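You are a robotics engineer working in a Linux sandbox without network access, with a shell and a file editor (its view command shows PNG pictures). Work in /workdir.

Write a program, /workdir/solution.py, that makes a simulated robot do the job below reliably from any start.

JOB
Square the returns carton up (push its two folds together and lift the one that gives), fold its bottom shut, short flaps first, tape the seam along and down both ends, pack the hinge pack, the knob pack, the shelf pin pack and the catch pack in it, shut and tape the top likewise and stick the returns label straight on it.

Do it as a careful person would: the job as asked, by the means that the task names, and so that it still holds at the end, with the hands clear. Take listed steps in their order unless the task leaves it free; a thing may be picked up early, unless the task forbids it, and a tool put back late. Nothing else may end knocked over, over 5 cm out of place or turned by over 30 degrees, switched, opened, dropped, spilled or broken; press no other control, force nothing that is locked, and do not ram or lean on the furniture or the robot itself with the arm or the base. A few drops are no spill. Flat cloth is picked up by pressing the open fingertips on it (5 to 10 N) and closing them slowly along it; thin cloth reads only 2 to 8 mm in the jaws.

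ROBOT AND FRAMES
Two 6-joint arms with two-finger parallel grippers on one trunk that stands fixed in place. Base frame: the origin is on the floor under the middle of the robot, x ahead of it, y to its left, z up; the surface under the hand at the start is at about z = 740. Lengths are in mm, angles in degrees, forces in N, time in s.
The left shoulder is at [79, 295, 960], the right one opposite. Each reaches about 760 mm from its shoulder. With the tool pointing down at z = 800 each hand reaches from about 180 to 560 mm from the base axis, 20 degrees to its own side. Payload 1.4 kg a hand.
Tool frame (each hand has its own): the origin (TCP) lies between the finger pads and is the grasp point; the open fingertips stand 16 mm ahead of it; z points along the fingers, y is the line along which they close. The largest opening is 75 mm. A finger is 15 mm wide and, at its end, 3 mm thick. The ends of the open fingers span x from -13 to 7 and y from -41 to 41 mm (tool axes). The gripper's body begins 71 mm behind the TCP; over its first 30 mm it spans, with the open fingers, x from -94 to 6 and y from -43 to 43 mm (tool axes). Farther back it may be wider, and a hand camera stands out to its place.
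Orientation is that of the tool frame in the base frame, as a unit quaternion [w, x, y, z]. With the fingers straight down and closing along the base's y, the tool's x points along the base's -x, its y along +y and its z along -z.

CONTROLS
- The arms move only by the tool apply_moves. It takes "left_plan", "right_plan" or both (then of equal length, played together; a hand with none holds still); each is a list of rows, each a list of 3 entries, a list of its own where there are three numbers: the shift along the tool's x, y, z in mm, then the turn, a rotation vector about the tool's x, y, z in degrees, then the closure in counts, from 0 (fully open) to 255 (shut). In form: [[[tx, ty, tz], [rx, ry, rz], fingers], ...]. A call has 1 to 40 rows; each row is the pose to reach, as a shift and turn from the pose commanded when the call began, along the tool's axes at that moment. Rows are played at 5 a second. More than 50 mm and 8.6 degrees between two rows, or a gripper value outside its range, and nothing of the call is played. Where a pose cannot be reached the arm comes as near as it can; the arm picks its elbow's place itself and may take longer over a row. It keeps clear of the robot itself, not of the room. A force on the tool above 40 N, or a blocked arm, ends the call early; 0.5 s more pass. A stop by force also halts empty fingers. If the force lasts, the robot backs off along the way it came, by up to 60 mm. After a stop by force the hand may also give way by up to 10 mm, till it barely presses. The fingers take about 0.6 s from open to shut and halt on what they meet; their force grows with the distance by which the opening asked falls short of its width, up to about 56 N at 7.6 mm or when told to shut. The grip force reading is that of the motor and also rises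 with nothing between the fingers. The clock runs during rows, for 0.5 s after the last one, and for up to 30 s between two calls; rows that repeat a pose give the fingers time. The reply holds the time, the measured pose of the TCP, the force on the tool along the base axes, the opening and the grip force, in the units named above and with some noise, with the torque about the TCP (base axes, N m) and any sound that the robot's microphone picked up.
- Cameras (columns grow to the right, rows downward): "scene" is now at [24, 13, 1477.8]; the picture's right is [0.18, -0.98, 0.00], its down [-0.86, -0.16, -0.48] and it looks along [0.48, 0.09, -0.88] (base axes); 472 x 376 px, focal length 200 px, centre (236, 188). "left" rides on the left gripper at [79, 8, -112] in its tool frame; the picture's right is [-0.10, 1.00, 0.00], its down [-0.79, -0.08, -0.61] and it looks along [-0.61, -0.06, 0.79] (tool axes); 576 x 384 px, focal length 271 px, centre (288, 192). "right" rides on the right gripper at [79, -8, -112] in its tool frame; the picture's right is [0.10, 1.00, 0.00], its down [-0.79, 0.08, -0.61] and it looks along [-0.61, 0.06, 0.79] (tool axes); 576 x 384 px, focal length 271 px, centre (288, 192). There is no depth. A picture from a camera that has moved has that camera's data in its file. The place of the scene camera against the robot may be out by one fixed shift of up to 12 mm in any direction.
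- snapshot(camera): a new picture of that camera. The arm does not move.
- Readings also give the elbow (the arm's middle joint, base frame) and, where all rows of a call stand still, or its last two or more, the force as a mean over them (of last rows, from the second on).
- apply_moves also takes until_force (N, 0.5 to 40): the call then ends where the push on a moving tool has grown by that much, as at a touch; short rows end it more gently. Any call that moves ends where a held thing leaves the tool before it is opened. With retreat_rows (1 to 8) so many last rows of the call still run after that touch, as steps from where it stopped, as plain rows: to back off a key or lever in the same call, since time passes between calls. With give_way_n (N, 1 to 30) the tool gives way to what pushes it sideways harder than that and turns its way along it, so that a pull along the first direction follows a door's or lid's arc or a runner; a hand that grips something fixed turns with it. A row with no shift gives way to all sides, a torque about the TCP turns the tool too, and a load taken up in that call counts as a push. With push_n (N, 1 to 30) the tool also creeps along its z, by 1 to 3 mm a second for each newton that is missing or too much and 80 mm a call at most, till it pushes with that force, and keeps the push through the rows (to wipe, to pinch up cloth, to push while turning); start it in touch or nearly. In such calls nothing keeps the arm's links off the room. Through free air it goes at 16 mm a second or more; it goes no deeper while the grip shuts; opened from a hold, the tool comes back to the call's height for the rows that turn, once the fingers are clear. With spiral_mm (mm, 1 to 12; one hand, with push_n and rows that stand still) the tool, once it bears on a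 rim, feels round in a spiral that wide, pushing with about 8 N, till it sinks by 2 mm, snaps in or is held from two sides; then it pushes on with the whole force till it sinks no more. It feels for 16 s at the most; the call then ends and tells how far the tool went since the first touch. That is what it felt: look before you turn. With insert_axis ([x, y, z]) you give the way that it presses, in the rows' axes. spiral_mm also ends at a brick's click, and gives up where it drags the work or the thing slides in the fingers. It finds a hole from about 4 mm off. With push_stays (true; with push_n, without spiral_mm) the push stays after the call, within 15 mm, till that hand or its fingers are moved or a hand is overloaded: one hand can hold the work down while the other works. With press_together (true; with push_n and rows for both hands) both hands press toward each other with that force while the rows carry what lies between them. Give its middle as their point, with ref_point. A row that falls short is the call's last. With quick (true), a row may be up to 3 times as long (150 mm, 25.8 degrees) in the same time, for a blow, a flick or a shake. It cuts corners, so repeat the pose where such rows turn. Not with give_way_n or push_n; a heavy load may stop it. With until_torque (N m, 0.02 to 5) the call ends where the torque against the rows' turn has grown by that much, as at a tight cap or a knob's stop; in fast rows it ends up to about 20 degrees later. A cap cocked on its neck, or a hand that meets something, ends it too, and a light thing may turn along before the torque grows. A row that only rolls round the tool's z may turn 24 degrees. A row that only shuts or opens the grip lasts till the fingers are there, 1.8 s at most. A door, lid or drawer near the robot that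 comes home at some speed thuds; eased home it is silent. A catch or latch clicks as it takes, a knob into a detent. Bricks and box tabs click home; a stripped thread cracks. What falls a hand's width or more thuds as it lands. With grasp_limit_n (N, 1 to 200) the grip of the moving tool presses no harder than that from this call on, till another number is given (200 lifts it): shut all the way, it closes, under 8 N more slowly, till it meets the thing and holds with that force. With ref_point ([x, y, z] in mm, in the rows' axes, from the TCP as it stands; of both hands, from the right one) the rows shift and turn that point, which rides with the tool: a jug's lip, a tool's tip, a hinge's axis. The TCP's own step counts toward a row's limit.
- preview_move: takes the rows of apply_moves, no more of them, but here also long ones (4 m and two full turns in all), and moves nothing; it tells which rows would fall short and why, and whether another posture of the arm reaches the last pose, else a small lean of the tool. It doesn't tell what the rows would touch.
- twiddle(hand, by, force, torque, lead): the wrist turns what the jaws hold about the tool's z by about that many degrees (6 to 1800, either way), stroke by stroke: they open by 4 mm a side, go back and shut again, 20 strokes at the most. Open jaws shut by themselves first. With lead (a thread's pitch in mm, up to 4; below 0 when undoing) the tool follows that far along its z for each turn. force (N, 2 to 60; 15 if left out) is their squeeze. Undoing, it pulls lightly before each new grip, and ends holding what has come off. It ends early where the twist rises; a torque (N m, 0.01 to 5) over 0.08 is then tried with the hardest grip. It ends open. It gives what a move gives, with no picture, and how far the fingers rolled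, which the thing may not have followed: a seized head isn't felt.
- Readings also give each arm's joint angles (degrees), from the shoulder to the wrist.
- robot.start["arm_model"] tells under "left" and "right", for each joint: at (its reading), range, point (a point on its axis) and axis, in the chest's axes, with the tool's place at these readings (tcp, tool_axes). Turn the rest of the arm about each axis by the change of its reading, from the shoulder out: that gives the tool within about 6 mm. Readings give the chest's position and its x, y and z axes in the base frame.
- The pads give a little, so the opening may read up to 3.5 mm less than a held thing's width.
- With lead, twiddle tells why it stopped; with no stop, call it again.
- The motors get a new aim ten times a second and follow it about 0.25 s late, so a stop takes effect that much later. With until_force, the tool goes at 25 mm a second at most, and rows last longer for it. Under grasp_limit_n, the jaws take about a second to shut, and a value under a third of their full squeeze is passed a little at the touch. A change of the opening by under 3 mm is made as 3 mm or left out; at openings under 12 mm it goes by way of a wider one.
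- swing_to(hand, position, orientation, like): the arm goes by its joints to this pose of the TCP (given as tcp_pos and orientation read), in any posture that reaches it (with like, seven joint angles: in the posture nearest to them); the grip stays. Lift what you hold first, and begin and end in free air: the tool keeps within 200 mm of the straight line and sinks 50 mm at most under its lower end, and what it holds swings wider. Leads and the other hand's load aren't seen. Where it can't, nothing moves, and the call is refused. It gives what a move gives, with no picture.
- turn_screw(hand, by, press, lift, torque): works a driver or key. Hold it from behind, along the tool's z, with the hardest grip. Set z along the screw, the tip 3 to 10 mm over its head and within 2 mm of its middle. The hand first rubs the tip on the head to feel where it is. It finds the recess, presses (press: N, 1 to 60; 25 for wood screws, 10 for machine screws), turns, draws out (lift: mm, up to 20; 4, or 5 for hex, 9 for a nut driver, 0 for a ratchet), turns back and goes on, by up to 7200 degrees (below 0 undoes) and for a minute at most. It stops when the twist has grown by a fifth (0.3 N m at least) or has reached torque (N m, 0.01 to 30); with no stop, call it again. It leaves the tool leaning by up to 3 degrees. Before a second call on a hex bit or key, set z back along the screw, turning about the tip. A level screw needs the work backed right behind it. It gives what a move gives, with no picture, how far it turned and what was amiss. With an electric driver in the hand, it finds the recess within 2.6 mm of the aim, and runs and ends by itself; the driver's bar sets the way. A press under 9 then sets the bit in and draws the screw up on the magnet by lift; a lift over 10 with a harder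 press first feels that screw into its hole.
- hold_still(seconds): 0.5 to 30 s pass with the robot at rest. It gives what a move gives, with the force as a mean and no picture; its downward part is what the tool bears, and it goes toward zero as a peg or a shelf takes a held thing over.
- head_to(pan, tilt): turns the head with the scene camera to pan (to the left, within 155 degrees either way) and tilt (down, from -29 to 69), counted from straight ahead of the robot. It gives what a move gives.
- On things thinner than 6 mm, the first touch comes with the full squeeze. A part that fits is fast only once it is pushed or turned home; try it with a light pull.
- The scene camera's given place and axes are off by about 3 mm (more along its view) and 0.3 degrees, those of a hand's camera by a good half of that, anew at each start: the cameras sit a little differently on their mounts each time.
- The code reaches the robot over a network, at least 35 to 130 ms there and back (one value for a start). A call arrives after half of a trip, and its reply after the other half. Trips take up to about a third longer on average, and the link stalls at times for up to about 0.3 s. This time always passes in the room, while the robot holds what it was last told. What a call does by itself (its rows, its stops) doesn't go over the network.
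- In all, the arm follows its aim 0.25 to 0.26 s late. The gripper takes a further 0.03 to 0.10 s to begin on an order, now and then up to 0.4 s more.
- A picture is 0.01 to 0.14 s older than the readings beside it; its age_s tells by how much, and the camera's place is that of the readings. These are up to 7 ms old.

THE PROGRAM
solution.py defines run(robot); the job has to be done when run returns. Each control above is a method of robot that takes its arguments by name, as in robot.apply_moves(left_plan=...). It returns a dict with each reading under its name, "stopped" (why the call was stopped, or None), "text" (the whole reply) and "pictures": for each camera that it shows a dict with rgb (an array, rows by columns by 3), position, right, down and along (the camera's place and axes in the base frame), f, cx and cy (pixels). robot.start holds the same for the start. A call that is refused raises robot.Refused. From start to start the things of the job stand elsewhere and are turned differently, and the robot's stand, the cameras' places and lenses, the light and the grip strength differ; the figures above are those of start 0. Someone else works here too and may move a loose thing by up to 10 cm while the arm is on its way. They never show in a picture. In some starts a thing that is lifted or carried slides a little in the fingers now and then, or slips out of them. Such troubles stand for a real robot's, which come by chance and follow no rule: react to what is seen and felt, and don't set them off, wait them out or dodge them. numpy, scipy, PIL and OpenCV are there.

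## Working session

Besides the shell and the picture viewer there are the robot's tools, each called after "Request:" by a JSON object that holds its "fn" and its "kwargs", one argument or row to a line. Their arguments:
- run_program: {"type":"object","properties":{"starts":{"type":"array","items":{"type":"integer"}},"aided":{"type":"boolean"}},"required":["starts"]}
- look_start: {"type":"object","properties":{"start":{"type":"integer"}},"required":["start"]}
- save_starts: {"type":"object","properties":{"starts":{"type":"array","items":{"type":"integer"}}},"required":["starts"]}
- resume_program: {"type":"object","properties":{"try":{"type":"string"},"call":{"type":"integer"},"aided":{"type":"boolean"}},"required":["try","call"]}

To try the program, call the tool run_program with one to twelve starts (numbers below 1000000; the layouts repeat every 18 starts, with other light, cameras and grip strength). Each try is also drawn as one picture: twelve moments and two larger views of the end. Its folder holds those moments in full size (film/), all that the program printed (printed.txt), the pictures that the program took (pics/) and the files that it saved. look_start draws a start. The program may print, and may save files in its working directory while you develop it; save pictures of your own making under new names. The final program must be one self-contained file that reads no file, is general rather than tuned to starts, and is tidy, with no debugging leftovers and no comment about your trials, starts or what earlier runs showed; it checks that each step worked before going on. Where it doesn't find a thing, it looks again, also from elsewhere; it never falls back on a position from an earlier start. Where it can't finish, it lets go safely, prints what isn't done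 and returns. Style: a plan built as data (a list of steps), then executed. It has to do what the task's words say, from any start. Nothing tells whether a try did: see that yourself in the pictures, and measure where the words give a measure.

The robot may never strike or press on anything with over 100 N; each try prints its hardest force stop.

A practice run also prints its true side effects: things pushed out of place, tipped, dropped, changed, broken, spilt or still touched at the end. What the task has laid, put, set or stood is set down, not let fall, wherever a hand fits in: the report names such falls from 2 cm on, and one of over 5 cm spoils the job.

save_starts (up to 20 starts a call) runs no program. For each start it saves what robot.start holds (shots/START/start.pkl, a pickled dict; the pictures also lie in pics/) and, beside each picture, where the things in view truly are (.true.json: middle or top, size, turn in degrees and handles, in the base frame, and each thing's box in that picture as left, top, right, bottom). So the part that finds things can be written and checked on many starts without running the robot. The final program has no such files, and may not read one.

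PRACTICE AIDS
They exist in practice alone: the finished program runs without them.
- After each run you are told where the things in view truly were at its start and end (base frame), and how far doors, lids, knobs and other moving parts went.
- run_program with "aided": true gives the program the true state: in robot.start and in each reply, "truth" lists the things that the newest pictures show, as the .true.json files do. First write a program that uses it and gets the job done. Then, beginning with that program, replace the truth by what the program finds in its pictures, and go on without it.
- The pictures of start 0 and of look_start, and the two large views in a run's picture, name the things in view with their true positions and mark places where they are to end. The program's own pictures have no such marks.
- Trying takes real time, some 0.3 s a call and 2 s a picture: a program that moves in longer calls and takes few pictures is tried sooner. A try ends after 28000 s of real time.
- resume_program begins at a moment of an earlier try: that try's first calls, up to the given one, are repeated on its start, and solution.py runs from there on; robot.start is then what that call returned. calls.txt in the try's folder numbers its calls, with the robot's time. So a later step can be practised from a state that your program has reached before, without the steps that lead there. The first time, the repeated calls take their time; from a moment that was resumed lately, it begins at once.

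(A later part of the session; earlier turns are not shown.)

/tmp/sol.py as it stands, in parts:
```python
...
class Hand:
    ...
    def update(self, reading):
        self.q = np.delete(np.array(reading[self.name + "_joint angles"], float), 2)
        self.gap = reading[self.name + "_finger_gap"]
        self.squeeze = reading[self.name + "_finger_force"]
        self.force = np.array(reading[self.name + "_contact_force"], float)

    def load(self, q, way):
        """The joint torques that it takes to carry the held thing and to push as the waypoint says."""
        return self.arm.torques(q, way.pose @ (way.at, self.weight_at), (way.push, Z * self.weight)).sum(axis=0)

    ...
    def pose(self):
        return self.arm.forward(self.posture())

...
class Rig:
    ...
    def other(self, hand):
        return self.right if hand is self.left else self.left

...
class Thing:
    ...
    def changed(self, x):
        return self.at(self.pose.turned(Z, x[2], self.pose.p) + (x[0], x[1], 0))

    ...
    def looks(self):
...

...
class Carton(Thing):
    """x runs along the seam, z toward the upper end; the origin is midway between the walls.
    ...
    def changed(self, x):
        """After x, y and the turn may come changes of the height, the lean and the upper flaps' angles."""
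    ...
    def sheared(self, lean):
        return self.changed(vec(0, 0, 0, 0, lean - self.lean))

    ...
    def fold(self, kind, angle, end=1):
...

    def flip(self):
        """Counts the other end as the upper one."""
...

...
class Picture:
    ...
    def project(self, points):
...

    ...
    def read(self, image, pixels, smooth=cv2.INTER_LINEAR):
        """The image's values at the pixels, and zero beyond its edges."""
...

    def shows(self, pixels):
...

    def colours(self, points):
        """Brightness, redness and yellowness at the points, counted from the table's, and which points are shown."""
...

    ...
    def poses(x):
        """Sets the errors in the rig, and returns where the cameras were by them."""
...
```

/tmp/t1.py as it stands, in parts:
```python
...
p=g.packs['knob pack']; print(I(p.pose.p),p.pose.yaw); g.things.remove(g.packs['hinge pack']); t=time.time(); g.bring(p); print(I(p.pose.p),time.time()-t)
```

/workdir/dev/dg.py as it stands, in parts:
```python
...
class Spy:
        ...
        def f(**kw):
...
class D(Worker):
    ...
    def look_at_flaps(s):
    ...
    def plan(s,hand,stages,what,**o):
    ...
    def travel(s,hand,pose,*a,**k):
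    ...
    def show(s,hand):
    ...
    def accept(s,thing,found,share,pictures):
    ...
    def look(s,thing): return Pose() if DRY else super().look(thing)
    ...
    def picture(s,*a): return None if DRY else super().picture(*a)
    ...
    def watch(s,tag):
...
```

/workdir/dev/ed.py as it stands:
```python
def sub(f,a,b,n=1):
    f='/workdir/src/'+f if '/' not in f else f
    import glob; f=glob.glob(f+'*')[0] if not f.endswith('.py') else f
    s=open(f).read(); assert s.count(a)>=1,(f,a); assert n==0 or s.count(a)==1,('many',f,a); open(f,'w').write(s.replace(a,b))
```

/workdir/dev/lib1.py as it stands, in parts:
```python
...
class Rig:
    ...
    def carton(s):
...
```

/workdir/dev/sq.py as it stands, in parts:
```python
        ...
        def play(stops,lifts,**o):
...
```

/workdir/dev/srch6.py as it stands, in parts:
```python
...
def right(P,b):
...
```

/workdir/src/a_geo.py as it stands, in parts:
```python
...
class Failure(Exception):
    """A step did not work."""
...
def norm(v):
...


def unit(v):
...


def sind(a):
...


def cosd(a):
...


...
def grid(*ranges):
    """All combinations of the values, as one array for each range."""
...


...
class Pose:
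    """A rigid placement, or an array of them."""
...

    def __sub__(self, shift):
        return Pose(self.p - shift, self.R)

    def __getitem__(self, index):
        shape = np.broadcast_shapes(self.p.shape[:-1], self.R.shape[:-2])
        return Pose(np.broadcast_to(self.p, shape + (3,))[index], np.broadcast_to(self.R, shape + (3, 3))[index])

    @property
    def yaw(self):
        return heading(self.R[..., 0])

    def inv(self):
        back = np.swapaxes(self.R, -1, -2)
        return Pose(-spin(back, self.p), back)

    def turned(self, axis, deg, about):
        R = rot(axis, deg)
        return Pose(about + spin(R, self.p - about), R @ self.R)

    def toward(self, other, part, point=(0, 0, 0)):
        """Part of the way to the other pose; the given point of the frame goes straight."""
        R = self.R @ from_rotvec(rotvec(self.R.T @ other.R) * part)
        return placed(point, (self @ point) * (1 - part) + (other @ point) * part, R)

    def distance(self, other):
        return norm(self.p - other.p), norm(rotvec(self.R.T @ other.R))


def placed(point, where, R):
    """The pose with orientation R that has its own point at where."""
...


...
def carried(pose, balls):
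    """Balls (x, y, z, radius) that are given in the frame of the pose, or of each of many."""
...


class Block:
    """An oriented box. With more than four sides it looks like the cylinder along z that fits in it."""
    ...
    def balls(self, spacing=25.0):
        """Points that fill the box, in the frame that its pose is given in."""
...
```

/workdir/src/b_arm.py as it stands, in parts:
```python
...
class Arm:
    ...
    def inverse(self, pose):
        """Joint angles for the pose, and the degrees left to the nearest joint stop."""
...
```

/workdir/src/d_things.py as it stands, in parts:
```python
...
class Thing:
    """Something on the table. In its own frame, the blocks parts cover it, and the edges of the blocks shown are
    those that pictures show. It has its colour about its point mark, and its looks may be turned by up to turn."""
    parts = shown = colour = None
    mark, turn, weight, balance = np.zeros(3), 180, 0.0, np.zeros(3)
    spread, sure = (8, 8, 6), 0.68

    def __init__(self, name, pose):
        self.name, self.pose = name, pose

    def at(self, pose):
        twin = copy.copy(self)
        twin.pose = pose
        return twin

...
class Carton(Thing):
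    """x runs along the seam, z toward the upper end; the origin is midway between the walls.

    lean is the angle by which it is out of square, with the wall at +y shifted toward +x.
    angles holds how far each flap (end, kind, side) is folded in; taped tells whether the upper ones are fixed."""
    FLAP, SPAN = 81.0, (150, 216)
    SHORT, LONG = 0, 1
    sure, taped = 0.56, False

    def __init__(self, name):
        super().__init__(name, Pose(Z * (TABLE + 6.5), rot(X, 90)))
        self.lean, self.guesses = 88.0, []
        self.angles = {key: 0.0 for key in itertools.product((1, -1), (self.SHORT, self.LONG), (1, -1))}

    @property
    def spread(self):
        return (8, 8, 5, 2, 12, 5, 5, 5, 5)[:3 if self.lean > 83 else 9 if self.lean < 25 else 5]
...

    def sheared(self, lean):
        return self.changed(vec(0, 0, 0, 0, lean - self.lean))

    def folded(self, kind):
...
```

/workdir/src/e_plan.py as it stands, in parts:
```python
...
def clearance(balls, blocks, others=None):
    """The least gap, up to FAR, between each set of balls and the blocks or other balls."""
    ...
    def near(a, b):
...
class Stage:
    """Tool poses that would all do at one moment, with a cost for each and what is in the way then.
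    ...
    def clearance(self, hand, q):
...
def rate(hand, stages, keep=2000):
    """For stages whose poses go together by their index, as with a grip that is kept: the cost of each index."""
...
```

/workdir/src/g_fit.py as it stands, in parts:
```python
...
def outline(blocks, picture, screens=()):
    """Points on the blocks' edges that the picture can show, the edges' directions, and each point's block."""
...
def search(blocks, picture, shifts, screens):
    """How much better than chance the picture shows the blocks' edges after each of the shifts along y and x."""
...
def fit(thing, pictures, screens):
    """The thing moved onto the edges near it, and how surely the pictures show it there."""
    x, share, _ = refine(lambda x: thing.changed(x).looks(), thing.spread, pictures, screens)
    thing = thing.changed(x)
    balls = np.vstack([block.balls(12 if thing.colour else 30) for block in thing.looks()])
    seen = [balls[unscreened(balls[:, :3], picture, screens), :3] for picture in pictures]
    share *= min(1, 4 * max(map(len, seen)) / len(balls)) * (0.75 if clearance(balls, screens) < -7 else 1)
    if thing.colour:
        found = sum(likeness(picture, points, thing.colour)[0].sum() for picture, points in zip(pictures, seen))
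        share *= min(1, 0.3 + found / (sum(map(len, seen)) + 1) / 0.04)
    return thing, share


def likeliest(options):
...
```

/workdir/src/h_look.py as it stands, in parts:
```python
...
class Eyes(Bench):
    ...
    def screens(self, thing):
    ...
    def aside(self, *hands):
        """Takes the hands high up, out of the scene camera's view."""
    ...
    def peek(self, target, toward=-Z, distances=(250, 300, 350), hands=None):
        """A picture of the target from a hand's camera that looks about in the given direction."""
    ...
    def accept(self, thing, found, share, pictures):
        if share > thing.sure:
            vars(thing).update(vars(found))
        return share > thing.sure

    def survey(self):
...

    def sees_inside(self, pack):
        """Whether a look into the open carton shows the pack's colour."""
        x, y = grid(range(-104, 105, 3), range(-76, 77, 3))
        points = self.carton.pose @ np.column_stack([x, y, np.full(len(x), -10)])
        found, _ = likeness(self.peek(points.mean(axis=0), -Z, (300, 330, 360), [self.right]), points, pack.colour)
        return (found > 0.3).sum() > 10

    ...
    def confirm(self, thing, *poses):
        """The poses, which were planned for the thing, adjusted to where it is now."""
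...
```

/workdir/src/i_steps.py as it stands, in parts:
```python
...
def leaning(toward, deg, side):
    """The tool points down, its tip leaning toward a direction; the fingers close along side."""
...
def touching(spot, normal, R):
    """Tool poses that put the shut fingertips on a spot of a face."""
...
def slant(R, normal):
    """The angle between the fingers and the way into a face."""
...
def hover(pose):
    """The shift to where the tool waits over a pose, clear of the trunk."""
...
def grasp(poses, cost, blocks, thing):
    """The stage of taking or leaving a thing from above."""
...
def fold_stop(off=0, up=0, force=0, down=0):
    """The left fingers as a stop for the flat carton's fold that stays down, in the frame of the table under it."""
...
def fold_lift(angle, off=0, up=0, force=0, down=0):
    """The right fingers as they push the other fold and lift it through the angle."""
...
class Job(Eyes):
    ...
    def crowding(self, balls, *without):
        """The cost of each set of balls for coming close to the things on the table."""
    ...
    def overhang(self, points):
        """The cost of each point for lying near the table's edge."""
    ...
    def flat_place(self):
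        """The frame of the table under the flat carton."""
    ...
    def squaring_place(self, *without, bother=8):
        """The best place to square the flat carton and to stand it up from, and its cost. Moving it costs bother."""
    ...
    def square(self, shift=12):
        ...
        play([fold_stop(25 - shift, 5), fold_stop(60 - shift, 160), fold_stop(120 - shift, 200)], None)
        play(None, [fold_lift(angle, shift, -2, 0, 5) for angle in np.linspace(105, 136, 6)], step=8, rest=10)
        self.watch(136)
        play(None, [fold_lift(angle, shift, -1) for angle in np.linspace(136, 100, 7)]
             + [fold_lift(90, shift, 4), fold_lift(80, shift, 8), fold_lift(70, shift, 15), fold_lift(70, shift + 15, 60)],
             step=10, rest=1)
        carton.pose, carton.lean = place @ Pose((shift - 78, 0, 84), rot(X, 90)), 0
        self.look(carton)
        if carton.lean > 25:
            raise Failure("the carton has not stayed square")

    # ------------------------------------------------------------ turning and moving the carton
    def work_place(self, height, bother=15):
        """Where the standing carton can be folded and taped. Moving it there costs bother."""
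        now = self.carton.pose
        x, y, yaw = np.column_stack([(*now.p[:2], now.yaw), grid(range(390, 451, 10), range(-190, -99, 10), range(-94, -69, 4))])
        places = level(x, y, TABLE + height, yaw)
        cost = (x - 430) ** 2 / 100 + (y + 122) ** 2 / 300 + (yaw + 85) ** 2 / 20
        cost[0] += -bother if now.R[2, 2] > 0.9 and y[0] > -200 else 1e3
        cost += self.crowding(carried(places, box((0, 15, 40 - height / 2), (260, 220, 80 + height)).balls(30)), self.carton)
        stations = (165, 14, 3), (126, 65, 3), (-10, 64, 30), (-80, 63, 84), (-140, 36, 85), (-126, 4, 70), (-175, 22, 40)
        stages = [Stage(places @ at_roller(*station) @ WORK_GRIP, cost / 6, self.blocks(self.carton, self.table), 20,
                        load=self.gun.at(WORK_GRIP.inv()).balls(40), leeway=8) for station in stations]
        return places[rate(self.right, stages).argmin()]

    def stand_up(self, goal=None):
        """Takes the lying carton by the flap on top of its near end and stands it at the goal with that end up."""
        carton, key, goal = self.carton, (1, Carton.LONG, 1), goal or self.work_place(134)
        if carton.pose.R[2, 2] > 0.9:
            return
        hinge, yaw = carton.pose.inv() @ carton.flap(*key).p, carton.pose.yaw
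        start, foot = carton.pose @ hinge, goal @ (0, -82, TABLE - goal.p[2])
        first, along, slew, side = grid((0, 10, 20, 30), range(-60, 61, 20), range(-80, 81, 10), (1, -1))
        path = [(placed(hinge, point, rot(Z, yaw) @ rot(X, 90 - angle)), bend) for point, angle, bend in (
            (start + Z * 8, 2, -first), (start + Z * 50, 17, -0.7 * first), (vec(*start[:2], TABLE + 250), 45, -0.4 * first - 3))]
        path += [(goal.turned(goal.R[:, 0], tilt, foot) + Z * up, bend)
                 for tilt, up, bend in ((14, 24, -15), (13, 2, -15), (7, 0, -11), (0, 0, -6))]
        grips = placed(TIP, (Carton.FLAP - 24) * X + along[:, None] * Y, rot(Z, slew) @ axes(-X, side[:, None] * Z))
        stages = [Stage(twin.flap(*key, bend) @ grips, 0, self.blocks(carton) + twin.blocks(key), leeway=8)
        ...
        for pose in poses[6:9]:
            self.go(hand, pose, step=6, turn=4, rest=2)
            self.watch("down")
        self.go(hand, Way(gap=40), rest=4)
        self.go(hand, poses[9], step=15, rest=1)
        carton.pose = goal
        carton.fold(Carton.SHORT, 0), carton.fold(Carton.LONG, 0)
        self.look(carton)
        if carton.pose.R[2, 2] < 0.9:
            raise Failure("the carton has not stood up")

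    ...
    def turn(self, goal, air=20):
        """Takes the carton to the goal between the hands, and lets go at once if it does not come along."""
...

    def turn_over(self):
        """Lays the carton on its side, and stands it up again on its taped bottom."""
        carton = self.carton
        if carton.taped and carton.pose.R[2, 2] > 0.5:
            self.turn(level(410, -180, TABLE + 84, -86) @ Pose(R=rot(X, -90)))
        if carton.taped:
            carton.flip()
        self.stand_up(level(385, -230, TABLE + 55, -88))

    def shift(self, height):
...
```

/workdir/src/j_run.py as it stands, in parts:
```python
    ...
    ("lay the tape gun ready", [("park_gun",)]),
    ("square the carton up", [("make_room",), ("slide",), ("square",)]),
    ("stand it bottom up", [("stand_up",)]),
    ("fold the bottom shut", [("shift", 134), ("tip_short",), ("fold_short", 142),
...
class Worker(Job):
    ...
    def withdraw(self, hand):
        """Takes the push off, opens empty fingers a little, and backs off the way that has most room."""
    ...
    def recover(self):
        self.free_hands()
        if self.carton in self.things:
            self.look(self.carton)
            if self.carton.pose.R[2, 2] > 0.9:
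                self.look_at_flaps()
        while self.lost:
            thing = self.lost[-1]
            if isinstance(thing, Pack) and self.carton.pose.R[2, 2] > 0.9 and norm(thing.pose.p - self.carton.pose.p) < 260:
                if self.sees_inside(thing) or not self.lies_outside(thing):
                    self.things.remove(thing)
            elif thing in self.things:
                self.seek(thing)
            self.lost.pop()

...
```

```bash
cd /workdir; cp -r src bak/src_2320; cat > /tmp/e1.py <<'EOF'
import sys; sys.path.insert(0,'/workdir/dev')
from ed import sub
# 1 square
sub('i_','''HEEL = vec(7, 3, 16)
''','''HEEL, EDGE = vec(7, 3, 16), vec(-1, 7.5, 16)
''')
sub('i_','''    edge, spot = vec(-1, 7.5, 16), vec(30 + off + 160 * cosd(angle), -25, 3.5 + up + 160 * sind(angle))
''','''    spot = vec(30 + off + 160 * cosd(angle), -25, 3.5 + up + 160 * sind(angle))
''')
sub('i_','''    return Way(placed(edge, spot, leaning(-X, np.interp(angle, (20, 88), (35, 15)), -X)), 9, push, edge)''',
'''    return Way(placed(EDGE, spot, leaning(-X, np.interp(angle, (20, 88), (35, 15)), -X)), 9, push, EDGE)''')
sub('i_','''        place, floor, start = self.flat_place(), 0, 2 if carton.lean > 83 else 90 - carton.lean
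''','''        def lifted():
            return place.inv() @ (right.pose() @ EDGE) - fold_lift(start).pose @ EDGE

        flat = carton.lean > 83
        place, floor, start, slack, up = self.flat_place(), 0, 2 if flat else 90 - carton.lean, 0, 0
''')
sub('i_','''        if carton.lean < 25:
            return
        def lifted():
            return place.inv() @ (right.pose() @ EDGE) - fold_lift(start).pose @ EDGE

''','''        def lifted():
            return place.inv() @ (right.pose() @ EDGE) - fold_lift(start).pose @ EDGE

        if carton.lean < 25:
            return
''')
sub('i_','''        play([fold_stop(9, 5), fold_stop(9, 5, 0, 12)], [fold_lift(start, 10, 5), fold_lift(start, 10, -4)], step=5, rest=2)
''','''        play([fold_stop(9, 5), fold_stop(9, 5, 0, 12)], [fold_lift(start, 10, 5), fold_lift(start, 10, -4, 0, 12 * flat)],
             step=5, rest=2)
''')
sub('i_','''        self.watch(f"floor {gap:.1f} {side:.1f} {height:.1f}")
        play([fold_stop(0, 0, 0, 6), fold_stop(0, 0, 6, 5)], [fold_lift(start, -4, -3), fold_lift(start, 0, -3, 9)], step=4, rest=2)
        for angle, force in ((8, 14), (8, 22), (14, 18), (25, 13), (40, 9), (55, 6), (70, 5), (86, 4)):
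            if angle > start + 5:
                play([fold_stop(0, 0, 0.8 * force, 3)], [fold_lift(angle, 0, 0, force)], step=6, rest=1)
                self.watch(angle)
''','''        self.watch(f"floor {gap:.1f} {side:.1f} {height:.1f} sole {lifted()}")
        if flat:
            up = lifted()[2] + 2.5 + 1.5 * (self.attempt % 3)
            play(None, [fold_lift(start, 10 - gap, up + 8), fold_lift(start, 10 - gap, up)], step=4, rest=1)
            play([fold_stop(0, 0, 1, 6)], [fold_lift(start, -15, up)], step=4, rest=2)
            slack = max(-10, lifted()[0])
            self.watch(f"floor slack {lifted()}")
        for angle, force in ((2, 9), (6, 12), (6, 16), (7, 21), (14, 16), (25, 13), (40, 9), (55, 6), (70, 5), (86, 4)):
            if angle >= start:
                play([fold_stop(0, 0, 0.8 * force, 6 if angle < 10 else 3)],
                     [fold_lift(angle, slack * (angle < 40), up * (angle < 10), force)], step=6, rest=1)
                self.watch(angle)
''')
sub('i_','''        self.homes = {}
''','''        self.homes, self.attempt = {}, 0
''')
sub('j_','''        for attempt in range(ATTEMPTS):
            try:
                if attempt:
''','''        for self.attempt in range(ATTEMPTS):
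            try:
                if self.attempt:
''')
# 2 play
sub('c_','''            short = re.search(r"out of reach.*?row (\\d+).*?short by ([\\d.]+) mm and ([\\d.]+)", self.reading["text"])
            if self.reading["stopped"] or short:
                self.halted(part)
                if self.reading["stopped"] or max(float(short[2]), float(short[3])) > 8:
                    raise Failure("a move was cut short: " + (self.reading["stopped"] or "out of reach"))
                return self.play({hand: [row[hand][1] for row in part[int(short[1]):] + queue] for hand in rows}, options)
            for hand in rows:
                hand.sent, hand.aim = part[-1][hand]

    def halted(self, rows):
        """After a stop the command is the measured pose, or lies on the path as far as the tool got."""
        text = self.reading["stopped"] or re.search(".*out of reach.*", self.reading["text"])[0]
        found = re.search(r"row (\\d+)", text)
        rows = rows[:int(found.group(1))] if found else rows
        for hand in rows[0]:
''','''            why = self.reading["stopped"] or "".join(re.findall(".*out of reach.*", self.reading["text"]))
            if why:
                count = int((re.findall(r"row (\\d+)", why) or [count])[0])
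                self.halted(part[:count], why)
                if not self.harmless(why):
                    raise Failure("a move was cut short: " + why)
                return self.play({hand: [row[hand][1] for row in part[count:] + queue] for hand in rows}, options)
            for hand in rows:
                hand.sent, hand.aim = part[-1][hand]

    def harmless(self, why):
        """Whether a row has only fallen a little short, or a thing that is said to be lost is still in the jaws."""
        if "left the tool" in why:
            return all(hand.gap > 1.5 and hand.squeeze > 10 for hand in self.hands if f"{hand.name} hand" in why)
        short = re.search(r"short by ([\\d.]+) mm and ([\\d.]+)", why)
        return not self.reading["stopped"] and short and max(map(float, short.groups())) <= 8

    def halted(self, rows, why):
        """After a stop the command is the measured pose, or lies on the path as far as the tool got."""
        for hand in rows[0]:
''')
sub('c_','''            if "now the measured" in text or f"{hand.name} hand out of reach" in text:''','''            if "now the measured" in why or f"{hand.name} hand out of reach" in why:''')
# 3 free_hands
sub('j_','''        ways = unit(np.array([Z, Z - now.R[:, 2], -now.R[:, 2]]))
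        stages = [Stage(now + ways * far, 0, self.blocks(*self.lost), gap, leeway=15) for far in (20, 40, 60)]
        cost = sum(rate(hand, [stage]) for stage in stages)
''','''        ways = unit(np.outer((0, 0.5, 1, 2, 9), Z) - now.R[:, 2])
        blocks, others = self.blocks(*self.lost), self.other(hand).outline()
        stages = [Stage(now + ways * far, np.arange(len(ways)), blocks, gap, others, leeway=15) for far in range(12, 61, 12)]
        cost = sum(rate(hand, [stage]) for stage in stages)
''')
sub('j_','''        for hand in self.hands:
            self.withdraw(hand)
        for hand in self.hands:
            if hand.thing in self.things:
                self.aside(self.other(hand))
                self.put(hand, hand.thing.rest)
        self.aside()
''','''        for action, hand in itertools.product((self.withdraw, self.aside), self.hands):
            if action == self.withdraw or hand.thing not in self.things:
                with contextlib.suppress(Failure):
                    action(hand)
        for hand in self.hands:
            if hand.thing in self.things:
                self.aside(self.other(hand))
                self.put(hand, hand.thing.rest)
        self.aside()
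''')
# 4 arm-arm
sub('e_','''        some = near((part[:, :3] - part[:, 3:]).min(axis=0), (part[:, :3] + part[:, 3:]).max(axis=0))
        distance, nearest = spatial.cKDTree(part[:, :3]).query(flat[some, :3], distance_upper_bound=FAR + 90)
''','''        part[:, 3] += LINK_MARGIN * (part[:, 3] > 40)
        some = near((part[:, :3] - part[:, 3:]).min(axis=0), (part[:, :3] + part[:, 3:]).max(axis=0))
        distance, nearest = spatial.cKDTree(part[:, :3]).query(flat[some, :3], distance_upper_bound=100 + part[:, 3].max())
''')
sub('e_','''FAR = 40.0
''','''FAR, LINK_MARGIN = 40.0, 10.0
''')
# 5 drag
sub('d_','''TRUNK = [Block(Pose((30, 0, 885)), (240, 810, 30)), Block(Pose((15, 5, 1200)), (40, 40, 640))]
''','''TRUNK = [Block(Pose((30, 0, 885)), (240, 810, 30)), Block(Pose((15, 5, 1200)), (40, 40, 640))]
WIDE_TRUNK = Block(TRUNK[0].pose, 2 * TRUNK[0].half + 30)
''')
sub('i_','''    wide_trunk, up = Block(TRUNK[0].pose, 2 * TRUNK[0].half + 26), hover(poses[:])
    return Stage(poses, cost, blocks + [wide_trunk], thing.width + 16, shifts=[Z * 24, Z * 12 + up / 2, up], leeway=5)''',
'''    up = hover(poses[:])
    return Stage(poses, cost, blocks + [WIDE_TRUNK], thing.width + 16, shifts=[Z * 24, Z * 12 + up / 2, up], leeway=5)''')
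sub('i_','''        if Stage(poses, 0, self.blocks(thing, self.table), gap).clearance(hand, hand.arm.inverse(poses[:])[0]).min() < 12:''',
'''        stage = Stage(poses, 0, self.blocks(thing, self.table) + [WIDE_TRUNK], gap)
        if stage.clearance(hand, hand.arm.inverse(poses[:])[0]).min() < 12:''')
sub('i_','''    def carry(self, pack, places, cost):
        """Sets the pack down at the best of the places."""
        cost = cost + self.crowding(carried(places, pack.at(Pose()).balls() + (0, 0, 0, 22)), pack) + self.overhang(places.p - 30 * X)
        end, along, lean, skew = grid((0, 180), range(-18, 19, 9), range(-40, 41, 10), range(-12, 13, 4))
        grips = Pose(along[:, None] * X + Z * (pack.size[2] / 2 - 3), rot(Z, end) @ rot(X, skew) @ DOWN @ rot(Y, -lean))
        taking = grasp(pack.pose @ grips, lean ** 2 / 400 + along ** 2 / 100 + skew ** 2 / 4, self.blocks(pack), pack)
        effort = np.min([rate(hand, [taking]) for hand in self.hands], axis=0)
''','''    def elbow_room(self, pack, places):
        """The cost of each place for leaving the fingers little room round the pack."""
        return self.crowding(carried(places, pack.at(Pose()).balls() + (0, 0, 0, 22)), pack) + self.overhang(places.p - 30 * X)

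    def drag(self, pack):
        """Draws a pack that is hard to get at into the open, under the shut fingertips."""
        ahead, side = grid(range(-80, 81, 10), range(-80, 81, 10))
        shifts, hand = np.outer(ahead, X) + np.outer(side, Y), self.hands[int(pack.pose.p[1] < -100)]
        cost = self.elbow_room(pack, pack.pose + shifts) + np.maximum(0, 280 - pack.pose.p[0] - ahead) ** 2 / 30
        cost += self.crowding(carried(pack.pose + shifts / 2, pack.at(Pose()).balls() + (0, 0, 0, -8)), pack)
        shift = shifts[(cost + (norm(shifts) - 45) ** 2 / 100).argmin()]
        top, R = pack.pose @ (Z * pack.size[2] / 2), ATTITUDES[slant(ATTITUDES, Z) < 45]
        stages = [Stage(touching(top + part * shift, Z, R), slant(R, Z) ** 2 / 300, self.blocks(pack) + [WIDE_TRUNK], shifts=[Z * 30])
                  for part in (0, 0.5, 1)]
        path = self.plan(hand, stages, f"draw the {pack.name} out", smooth=4)
        self.aside(self.other(hand))
        self.travel(hand, path[0] + Z * 30, 0)
        path = self.confirm(pack, *path)
        self.go(hand, path[0] + Z * 8, Way(path[0], push=-9 * Z, at=TIP), step=8, rest=2)
        self.go(hand, *[Way(pose, push=4 * unit(shift) - 9 * Z, at=TIP) for pose in path[1:]], step=8, rest=2)
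        self.go(hand, Way(path[-1]), path[-1] + Z * 30, step=12, rest=1)
        pack.pose += shift
        self.look(pack)

    def carry(self, pack, places, cost):
        """Sets the pack down at the best of the places."""
        end, along, lean = grid((0, 180), range(-18, 19, 9), range(-40, 41, 10))
        grips = Pose(along[:, None] * X + Z * (pack.size[2] / 2 - 3), rot(Z, end) @ DOWN @ rot(Y, -lean))
        for drags_left in (2, 1, 0):
            taking = grasp(pack.pose @ grips, lean ** 2 / 400 + along ** 2 / 100, self.blocks(pack), pack)
            effort = np.min([rate(hand, [taking]) for hand in self.hands], axis=0)
            if effort.min() < 30 or not drags_left:
                break
            self.drag(pack)
        cost = cost + self.elbow_room(pack, places)
''')
EOF
python3 /tmp/e1.py; cat dev/reg.py; cat dev/stt.py; cat /tmp/t1.py
```

```text
# regression of fit() over saved looks
import os,sys,re; os.environ['DRY']='1'; sys.path[:0]=['/workdir/dev']
from dg import *
for d in sorted(glob.glob('/workdir/runs/'+sys.argv[1]+'*')):
    L={int(m[1]):(float(m[2]),m[3]) for m in re.finditer(r'look (\d+) \w+ ([\d.]+) (.*)',open(d+'/log.txt').read())}
    for n,(old,txt) in L.items():
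        if old<.5: continue
        try: k=pickle.load(open(f'{d}/look{n}.pk','rb'))
        except Exception as e: continue
        th=k['found']; P=k['pictures']; S=k['screens']
        balls=np.vstack([b.balls(12 if th.colour else 30) for b in th.looks()])
        fr=max(unscreened(balls[:,:3],p,S).mean() for p in P); c=clearance(balls,S)
        if fr<.25 or c<-5: print(d[-11:],n,old,'seen %.2f clear %.0f'%(fr,c),txt[:90])
import os,sys; os.environ['DRY']='1'; sys.path[:0]=['/workdir/dev','/workdir']
from dg import *
def state(run,call):
    mem={}
    with open(glob.glob(f'/workdir/runs/{run}*/states.pk')[0],'rb') as f:
        while f.peek(1): k,v=pickle.load(f); mem[k]=v
    return pickle.loads(zlib.decompress(mem[max(k for k in mem if k<=call)]))[1]
import os,sys; os.environ['DRY']='1'; sys.path[:0]=['/workdir/dev','/workdir']
from dg import *
import dg; dg.LOUD=25
import importlib.machinery as M; dr=M.SourceFileLoader('dr','/workdir/dr').load_module()
g=D(dr.Dry(10)); g.survey(); c=g.carton; c.lean=0; c.pose=level(385,-230,795,-88); c.fold(0,90,-1); c.fold(1,90,-1); g.gun.pose=level(350,-660,769,20)
p=g.packs['knob pack']; print(I(p.pose.p),p.pose.yaw); g.things.remove(g.packs['hinge pack']); t=time.time(); g.bring(p); print(I(p.pose.p),time.time()-t)
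```

```bash
cd /workdir; cat > /tmp/t2.py <<'EOF'
import os,sys,re; os.environ['DRY']='1'; sys.path[:0]=['/workdir/dev']
from dg import *
def twins(c):
    out=[]
    for lean in (0,15,30,45):
        t=c.at(c.pose+c.pose.R[:,1]*80*(cosd(c.lean)-cosd(lean))*np.sign(c.pose.R[2,1])+c.pose.R[:,0]*80*(sind(c.lean)-sind(lean))*np.sign(c.pose.R[2,1])); t.lean=lean
        t.pose.p[2]=TABLE+4+80*cosd(lean); t.angles=dict.fromkeys(t.angles,0.); out.append(t)
    return out
for d,ns in (('113_start39',(221,226,237,240,247,254)),('113_start53',(88,93)),('113_start36',()),):
    for n in ns:
        k=pickle.load(open(f'/workdir/runs/{d}/look{n}.pk','rb')); th=k['found']; P=k['pictures']; S=k['screens']
        o=[fit(t,P,S) for t in [th]+twins(th)]
        print(d,n,''.join(p.camera[0] for p in P),'true',round(k['true'].lean),' '.join('%.0f:%.2f(%.0f)'%(f.lean,s,norm(f.pose.p-k['true'].pose.p)) for f,s in o))
EOF
python3 /tmp/t2.py
```

```text
113_start39 221 slr true 4 5:0.69(3) 5:0.69(3) 6:0.66(2) 23:0.39(23) 48:0.21(53)
113_start39 226 sl true 4 4:0.71(4) 4:0.71(4) 12:0.67(7) 23:0.45(20) 51:0.23(54)
113_start39 237 s true 17 -1:0.73(30) -2:0.72(29) 17:0.70(6) 34:0.47(17) 35:0.47(18)
113_start39 240 sl true 19 -1:0.74(35) -1:0.72(33) 19:0.48(14) 20:0.42(15) 41:0.25(39)
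113_start39 247 s true 21 -5:0.70(39) -4:0.69(38) 22:0.50(6) 30:0.48(8) 32:0.46(9)
113_start39 254 s true 21 -6:0.70(42) -5:0.70(39) 21:0.50(5) 30:0.48(7) 32:0.47(9)
113_start53 88 slr true 3 4:0.71(2) 4:0.71(2) 9:0.62(6) 24:0.54(26) 46:0.23(53)
113_start53 93 sl true 3 -3:0.80(13) -3:0.80(13) 5:0.74(3) 20:0.64(18) 50:0.26(57)
```

```bash
cd /workdir; cat > /tmp/t3.py <<'EOF'
exec(open('/tmp/t2.py').read().split('for d,ns')[0])
def draw(p,things,S,z=4,pad=70):
    c=p.project(things[0].pose.p); x0,y0=int(max(0,c[0]-pad)),int(max(0,c[1]-pad)); ims=[]
    for t in [None]+things:
        im=cv2.resize(p.rgb[y0:y0+2*pad,x0:x0+2*pad,::-1],None,fx=z,fy=z,interpolation=cv2.INTER_CUBIC).copy()
        if t:
            pts,_,_=outline(t.looks(),p,S)
            for u in (p.project(pts)-(x0,y0)+.5)*z: cv2.circle(im,tuple(u.astype(int)),1,(0,0,255),-1)
        ims.append(im)
    return np.hstack(ims)
k=pickle.load(open('/workdir/runs/113_start39/look247.pk','rb'))
print(k['true'].angles)
cv2.imwrite('/tmp/a.png',draw(k['pictures'][0],[k['found'],k['true']],k['screens'],3,85))
EOF
python3 /tmp/t3.py
```

```text
{(1, 0, 1): np.float64(3.7587643021525543), (1, 0, -1): np.float64(-25.476808092749273), (1, 1, 1): 1.6, (1, 1, -1): np.float64(13.61892561037644), (-1, 0, 1): 0.0, (-1, 0, -1): 0.0, (-1, 1, 1): 0.3, (-1, 1, -1): 0.0}
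```

View /tmp/a.png

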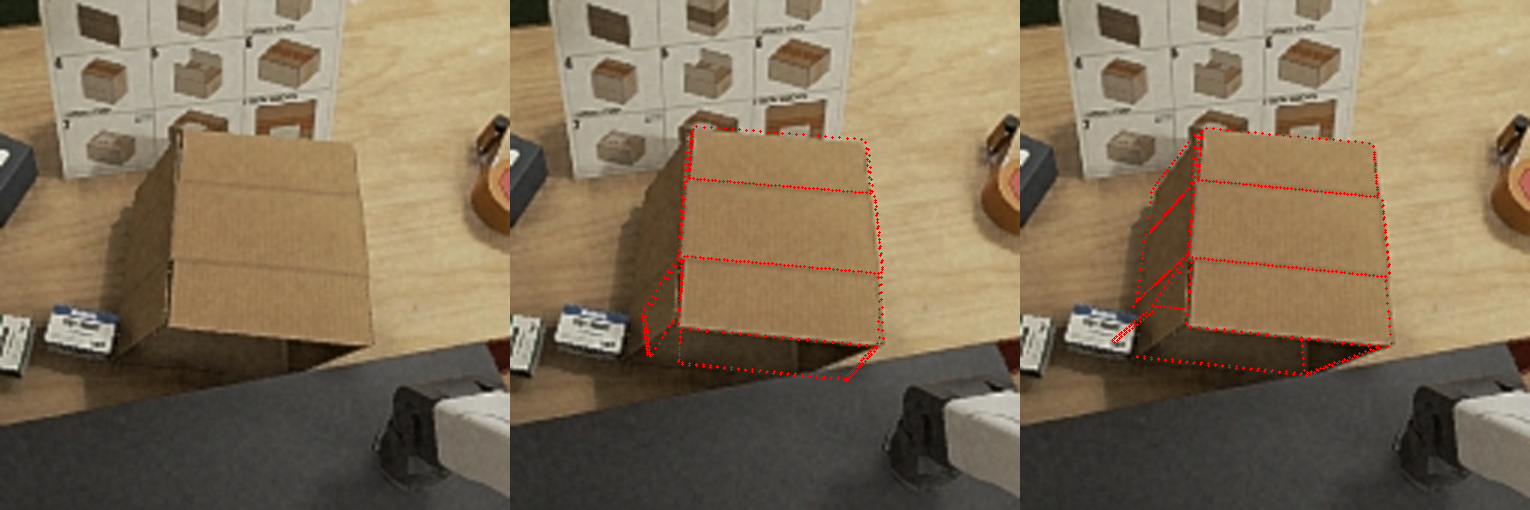

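```bash
cd /workdir; cat > /tmp/t4.py <<'EOF'
exec(open('/tmp/t2.py').read().split('for d,ns')[0])
Carton.spread=(8,8,5,2,12)
for d,ns in (('113_start39',(221,226,237,240,247,254)),('113_start53',(88,93)),):
    for n in ns:
        k=pickle.load(open(f'/workdir/runs/{d}/look{n}.pk','rb')); th=k['found']; P=k['pictures']; S=k['screens']
        o=[fit(t,P,S) for t in twins(th)]
        N=[sum(p.shows(p.project(outline(f.looks(),p,S)[0])).sum() for p in P) for f,s in o]
        print(d,n,''.join(p.camera[0] for p in P),'true',round(k['true'].lean),' '.join('%.0f:%.2f/%d(%.0f)'%(f.lean,s,s*c,norm(f.pose.p-k['true'].pose.p)) for (f,s),c in zip(o,N)))
EOF
python3 /tmp/t4.py; grep -h -B1 "== square" runs/1[01]*/log.txt | grep look | cut -c1-130 | tail -30
```

```text
113_start39 221 slr true 4 5:0.69/769(3) 6:0.66/744(2) 23:0.39/441(23) 48:0.21/212(53)
113_start39 226 sl true 4 4:0.71/326(3) 10:0.67/293(5) 23:0.45/182(20) 51:0.23/89(54)
113_start39 237 s true 17 -2:0.70/343(29) 17:0.52/285(6) 34:0.47/245(17) 35:0.47/246(18)
113_start39 240 sl true 19 -0:0.69/243(32) 19:0.42/160(14) 20:0.42/149(15) 41:0.25/98(39)
113_start39 247 s true 21 -3:0.68/302(36) 21:0.49/257(4) 30:0.48/252(8) 32:0.46/249(9)
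113_start39 254 s true 21 -3:0.67/296(36) 22:0.50/262(5) 30:0.48/254(7) 32:0.47/249(9)
113_start53 88 slr true 3 4:0.71/794(2) 8:0.63/706(3) 24:0.54/610(26) 46:0.23/225(53)
113_start53 93 sl true 3 -3:0.78/401(12) 5:0.75/412(3) 20:0.64/291(18) 50:0.26/111(57)
   look 219 slr 0.70 carton 399 -152 824 y-93 [4 1 1 -1 3] ERR -0 -3 0|-1 0 -0 [1 1 1 -1 0] moved 12 3
   look 128 slr 0.74 carton 427 -129 825 y-97 [4 1 2 -1 1] ERR -2 -1 1|-1 0 0 [0 1 1 -2 0] moved 7 2
   look 88 slr 0.73 carton 419 -129 823 y-91 [4 2 0 -2 3] ERR -1 -2 -1|-1 0 1 [0 2 0 -2 0] moved 4 1
   look 221 slr 0.66 carton 386 -193 823 y-90 [5 0 -11 1 1] ERR 2 -2 -1|-1 -0 -0 [0 0 -12 1 0] moved 8 1
   look 75 slr 0.73 carton 399 -101 823 y-91 [4 3 -1 -0 3] ERR -1 -3 -1|-1 0 1 [0 3 -1 -0 3] moved 2 0
   look 119 slr 0.73 carton 410 -153 825 y-94 [3 2 2 0 2] ERR -1 -2 1|-1 0 0 [0 2 2 0 0] moved 13 3
   look 102 slr 0.71 carton 410 -162 823 y-96 [4 -0 3 1 -1] ERR 2 -2 -0|-1 0 0 [0 -0 3 1 0] moved 7 3
   look 109 slr 0.72 carton 407 -97 823 y-94 [4 2 -0 -1 2] ERR -1 -2 0|-1 0 1 [1 2 -0 -1 2] moved 5 1
   look 88 slr 0.72 carton 407 -110 823 y-97 [4 1 2 -2 1] ERR -2 -1 -1|-1 0 -0 [0 1 2 -2 0] moved 3 3
   look 88 slr 0.71 carton 422 -184 823 y-96 [4 1 2 0 3] ERR -0 -2 -1|-1 0 0 [1 1 2 0 0] moved 6 2
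```

```bash
cd /workdir; cat > /tmp/t3b.py <<'EOF'
exec(open('/tmp/t3.py').read().split("k=pickle")[0])
k=pickle.load(open('/workdir/runs/113_start39/look240.pk','rb'))
p=k['pictures'][1]; ims=[]
tr=k['true']; tr.fold(0,0); tr.fold(1,0)
for t in (k['found'],tr):
    im=p.rgb[:,:,::-1].copy()
    for u in p.project(outline(t.looks(),p,k['screens'])[0]): cv2.circle(im,tuple(u.astype(int)),1,(0,0,255),-1)
    ims.append(im)
cv2.imwrite('/tmp/a.png',np.hstack(ims))
EOF
python3 /tmp/t3b.py
```

```text
(no output)
```

View /tmp/a.png

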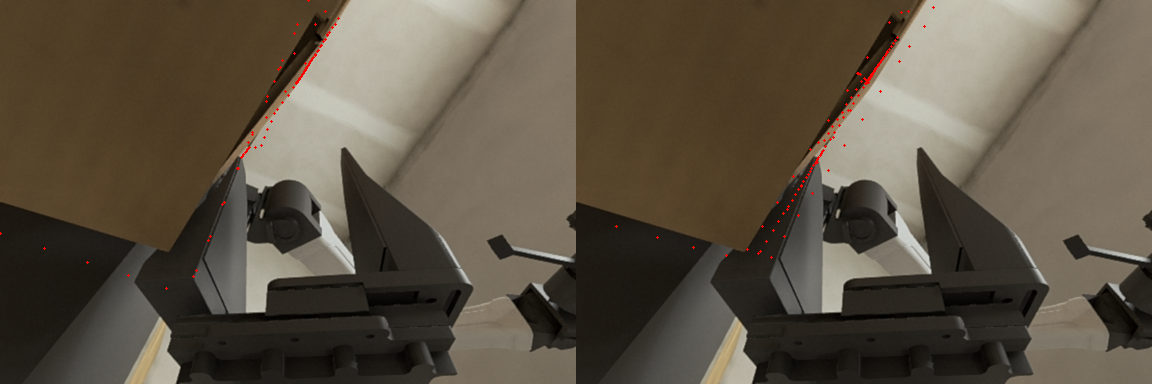

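```bash
cd /workdir; cat > /tmp/e2.py <<'EOF'
import sys; sys.path.insert(0,'/workdir/dev')
from ed import sub
sub('d_','''    sure, taped = 0.56, False
''','''    taped, pallor = False, -0.06
''')
sub('d_','''    spread, sure = (8, 8, 6), 0.68
''','''    spread, sure, pallor = (8, 8, 6), 0.68, -np.inf
''')
sub('d_','''    those that pictures show. It has its colour about its point mark, and its looks may be turned by up to turn."""''',
'''    those that pictures show. It has its colour about its point mark, and on the whole no less yellowness than pallor.
    Its looks may be turned by up to turn, and a share sure of its edges has to be seen."""''')
sub('d_','''    @property
    def spread(self):
        return (8, 8, 5, 2, 12, 5, 5, 5, 5)[:3 if self.lean > 83 else 9 if self.lean < 25 else 5]
''','''    @property
    def stands(self):
        return self.pose.R[2, 2] > 0.9

    @property
    def spread(self):
        return (8, 8, 5, 2, 12, 5, 5, 5, 5)[:3 if self.lean > 83 else 9 if self.stands else 5]

    @property
    def sure(self):
        """A wall that leans lies in the shade, where its edges hardly show."""
        return 0.45 if 12 < self.lean < 83 and not self.stands else 0.56
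''')
sub('d_','''    def sheared(self, lean):
        return self.changed(vec(0, 0, 0, 0, lean - self.lean))
''','''    def sheared(self, lean, fixed=-1):
        """The lying carton with another lean, and its lower wall (-1) or its upper wall (1) over the same spot."""
        twin = self.changed(vec(0, 0, 0, 0, lean - self.lean))
        return twin.at(twin.pose + (fixed + 1) * (self.pose.p - twin.pose.p) * (1, 1, 0))
''')
sub('g_','''        share *= min(1, 0.3 + found / (sum(map(len, seen)) + 1) / 0.04)
    return thing, share
''','''        share *= min(1, 0.3 + found / (sum(map(len, seen)) + 1) / 0.04)
    yellowness = np.concatenate([picture.colours(points)[0][:, 2] for picture, points in zip(pictures, seen) if len(points)] + [[0]])
    return thing, share * (0.6 if np.median(yellowness) < thing.pallor else 1)
''')
sub('h_','''        if share > thing.sure:
            vars(thing).update(vars(found))
        return share > thing.sure
''','''        if share > found.sure:
            vars(thing).update(vars(found))
        return share > found.sure
''')
sub('h_','''    def sees_inside(self, pack):''','''    def look_at_lean(self):
        """Finds how far the lying carton is out of square, which hardly shows from above."""
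        carton, pictures = self.carton, []
        for hand in self.hands:
            out = hand.arm.side * carton.pose.R[:, 0]
            with contextlib.suppress(Failure):
                pictures.append(self.peek(carton.pose.p + 110 * out, -out - Z, (300, 350), [hand]))
        self.aside()
        pictures.append(self.picture("scene"))
        options = [fit(carton.sheared(lean, 1), pictures, self.screens(carton)) for lean in (carton.lean, 0, 12, 24, 36, 48, 60)]
        self.watch("floor leans " + " ".join(f"{t.lean:.0f}:{share:.2f}" for t, share in options))
        self.accept(carton, *max(options, key=lambda option: option[1]), pictures)
        carton.guesses = []

    def sees_inside(self, pack):''')
sub('j_','''            if self.carton.pose.R[2, 2] > 0.9:
                self.look_at_flaps()
''','''            if self.carton.stands:
                self.look_at_flaps()
            elif self.carton.lean < 80 and not any(self.carton.angles.values()):
                self.look_at_lean()
''')
sub('j_','''isinstance(thing, Pack) and self.carton.pose.R[2, 2] > 0.9 and''','''isinstance(thing, Pack) and self.carton.stands and''')
sub('j_','''    ("stand it bottom up", [("stand_up",)]),''','''    ("stand it bottom up", [("realign",), ("square",), ("stand_up",)]),''')
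sub('j_','''[("make_room",), ("slide",), ("square",)]''','''[("make_room",), ("slide",), ("realign",), ("square",)]''')
sub('i_','''        if carton.lean < 25:
            return
''','''        if carton.lean < 12 or carton.stands:
            return
''')
sub('i_','''        if carton.lean > 25:
            raise Failure("the carton has not stayed square")
''','''        if carton.lean > 12:
            raise Failure("the carton has not stayed square")
''')
sub('i_','''        if carton.pose.R[2, 2] > 0.9:
            return
        hinge''','''        if carton.stands:
            return
        hinge''')
sub('i_','''        if carton.pose.R[2, 2] < 0.9:
            raise''','''        if not carton.stands:
            raise''')
sub('i_','''        cost[0] += -bother if now.R[2, 2] > 0.9 and y[0] > -200 else 1e3''','''        cost[0] += -bother if self.carton.stands and y[0] > -200 else 1e3''')
sub('i_','''    def turn_over(self):
''','''    def realign(self):
        """After a mishap, brings the lying carton back to where it can be squared and stood up."""
        if self.attempt and self.carton.lean < 45 and not self.carton.stands:
            now, (goal, _) = self.flat_place(), self.squaring_place(bother=max(5, 35 - 10 * self.attempt))
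            if max(now.distance(goal)) > 1:
                self.turn(goal @ now.inv() @ self.carton.pose, air=0)

    def turn_over(self):
''')
sub('i_','''        if carton.taped and carton.pose.R[2, 2] > 0.5:
''','''        if carton.taped and carton.stands:
''')
sub('i_','''            carton.flip()
        self.stand_up''','''            carton.flip()
        self.realign()
        self.stand_up''')
EOF
python3 /tmp/e2.py; grep -n "R\[2, 2\]" src/*.py; ./mk 113_start39 237 3 5; sed -i 's/steps(g,3,5)/g.attempt=1; g.recover(); [g.act(*a) for a in PLAN[3][1]]; steps(g,4,5)/' solution.py; cat solution.py
```

```text
src/d_things.py:116:        return self.pose.R[2, 2] > 0.9
import sys; sys.path.insert(0,'/workdir/dev')
from dg import *
def run(robot):
    g=D(robot); L,R=g.hands; g.watching=False; g.cheat=False
    g.resume('113_start39',237); L,R=g.hands
    
    g.attempt=1; g.recover(); [g.act(*a) for a in PLAN[3][1]]; steps(g,4,5)
    
    away(g)
```

```bash
cd /workdir; python3 - <<'EOF'
import sys; sys.path.insert(0,'/workdir/dev')
from ed import sub
sub('j_','not any(self.carton.angles.values())','max(self.carton.angles.values()) < 60')
EOF
cp solution.py /tmp/s39.py; sed -i 's/g.attempt=1;/g.attempt=1; g.carton.fold(0,0); g.carton.fold(1,0);/' /tmp/s39.py; ./mk - 0 0 99; time LOUD=60 W=330 ./drall; python3 /tmp/t1.py
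```

```text
 0 park_gun 350 -660 20 slide 410 -200 -90 realign realign stand_up 430 -120 -82 shift 134 shift 134 tape turn_over shift 55 440 -140 -86 shift 55 440 -140 795 -86 tape take_label stick_label inspect_label return_gun aside END 404 1028 done 
 1 park_gun 350 -660 20 slide 390 -250 -90 realign realign stand_up 430 -160 -86 shift 134 shift 134 tape turn_over shift 55 430 -180 -86 shift 55 430 -180 795 -86 tape take_label stick_label inspect_label return_gun aside END 391 987 done 
 2 park_gun 350 -660 20 slide 400 -200 -90 realign realign stand_up 430 -130 -86 shift 134 shift 134 tape turn_over shift 55 430 -150 -90 shift 55 430 -150 795 -90 tape take_label stick_label inspect_label return_gun aside END 400 1017 done 
 3 park_gun 350 -660 20 slide 380 -260 -94 realign realign stand_up 400 -180 -90 shift 134 shift 134 tape turn_over shift 55 390 -160 -94 shift 55 390 -160 795 -94 tape take_label stick_label inspect_label return_gun aside END 391 986 done 
 4 park_gun 350 -660 20 slide 410 -230 -90 realign realign stand_up 430 -120 -82 shift 134 shift 134 tape turn_over shift 55 440 -140 -86 shift 55 440 -140 795 -86 tape take_label stick_label inspect_label return_gun aside END 400 1019 done 
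 5 park_gun 350 -660 20 slide 393 -177 -90 realign realign  grip l stand the carton up: cost 63 room 9 12 15 23 44 40 39 37 34 34 clear 6 6 24 13 8 8 8 7 6 40 stand_up 430 -120 -82 shift 134 shift 134 tape turn_over shift 55 440 -140 -86 shift 55 440 -140 795 -86 tape take_label stick_label inspect_label return_gun aside END 393
 6 park_gun 350 -660 20 slide 410 -200 -94 realign realign stand_up 430 -130 -86 shift 134 shift 134 tape turn_over shift 55 440 -140 -86 shift 55 440 -140 795 -86 tape take_label stick_label inspect_label return_gun aside END 400 1013 done 
 7 park_gun 350 -660 20 slide 420 -210 -94 realign realign stand_up 420 -150 -86 shift 134 shift 134 tape turn_over shift 55 430 -150 -90 shift 55 430 -150 795 -90 tape take_label stick_label inspect_label return_gun aside END 391 991 done 
 8 park_gun 350 -660 20 slide 410 -200 -94 realign realign stand_up 430 -120 -82 shift 134 shift 134 tape turn_over shift 55 440 -140 -86 shift 55 440 -140 795 -86 tape take_label stick_label inspect_label return_gun aside END 400 1007 done 
 9 park_gun 350 -660 20 slide 410 -230 -98 realign realign stand_up 400 -140 -78 shift 134 shift 134 tape turn_over shift 55 440 -140 -86 shift 55 440 -140 795 -86 tape take_label stick_label inspect_label return_gun aside END 409 1032 done 
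 10 park_gun 350 -660 20 slide 410 -200 -94 realign realign stand_up 430 -120 -86 shift 134 shift 134 tape turn_over  grip l move the hinge pack: cost 71 room 51 46 42 38 24 21 18 15 clear 5 13 28 45 41 45 45 45 shift 55 430 -150 -90 shift 55 430 -150 795 -90 tape take_label stick_label inspect_label return_gun aside END 406 103
 11 park_gun 350 -660 20 slide 410 -200 -94 realign realign stand_up 430 -120 -82 shift 134 shift 134 tape turn_over shift 55 440 -140 -86 shift 55 440 -140 795 -86 tape take_label stick_label inspect_label return_gun aside END 400 1010 done 
 12 park_gun 350 -660 20 slide 410 -200 -94 realign realign stand_up 430 -120 -82 shift 134 shift 134 tape turn_over shift 55 440 -140 -86 shift 55 440 -140 795 -86 tape take_label stick_label inspect_label return_gun aside END 400 1008 done 
 13 park_gun 350 -660 20 slide 410 -196 -92 realign realign stand_up 430 -120 -82 shift 134 shift 134 tape turn_over shift 55 440 -140 -86 shift 55 440 -140 795 -86 tape take_label stick_label inspect_label return_gun aside END 408 1034 done 
 14 park_gun 350 -660 20 slide 410 -200 -94 realign realign stand_up 430 -120 -82 shift 134 shift 134 tape turn_over shift 55 440 -140 -86 shift 55 440 -140 795 -86 tape take_label stick_label inspect_label return_gun aside END 400 1015 done 
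 15 park_gun 350 -660 20 slide 420 -220 -98 realign realign stand_up 430 -120 -82 shift 134 shift 134 tape turn_over shift 55 440 -140 -86 shift 55 440 -140 795 -86 tape take_label stick_label inspect_label return_gun aside END 389 982 done 
 16 park_gun 350 -660 20 slide 400 -230 -90 realign realign stand_up 430 -150 -86 shift 134 shift 134 tape turn_over shift 55 430 -160 -86 shift 55 430 -160 795 -86 tape take_label stick_label inspect_label return_gun aside END 402 1024 done 
 17 park_gun 350 -660 20 slide 400 -240 -94 realign realign stand_up 430 -140 -82 shift 134 shift 134 tape turn_over shift 55 440 -150 -86 shift 55 440 -150 795 -86 tape take_label stick_label inspect_label return_gun aside END 390 1000 done 
196 262 759 83.0
380 80 759 1.201596975326538
real	4m36.013s
user	8m47.640s
sys	0m5.634s
```

```bash
cd /workdir; cp /tmp/s39.py solution.py
```

```text
(no output)
```

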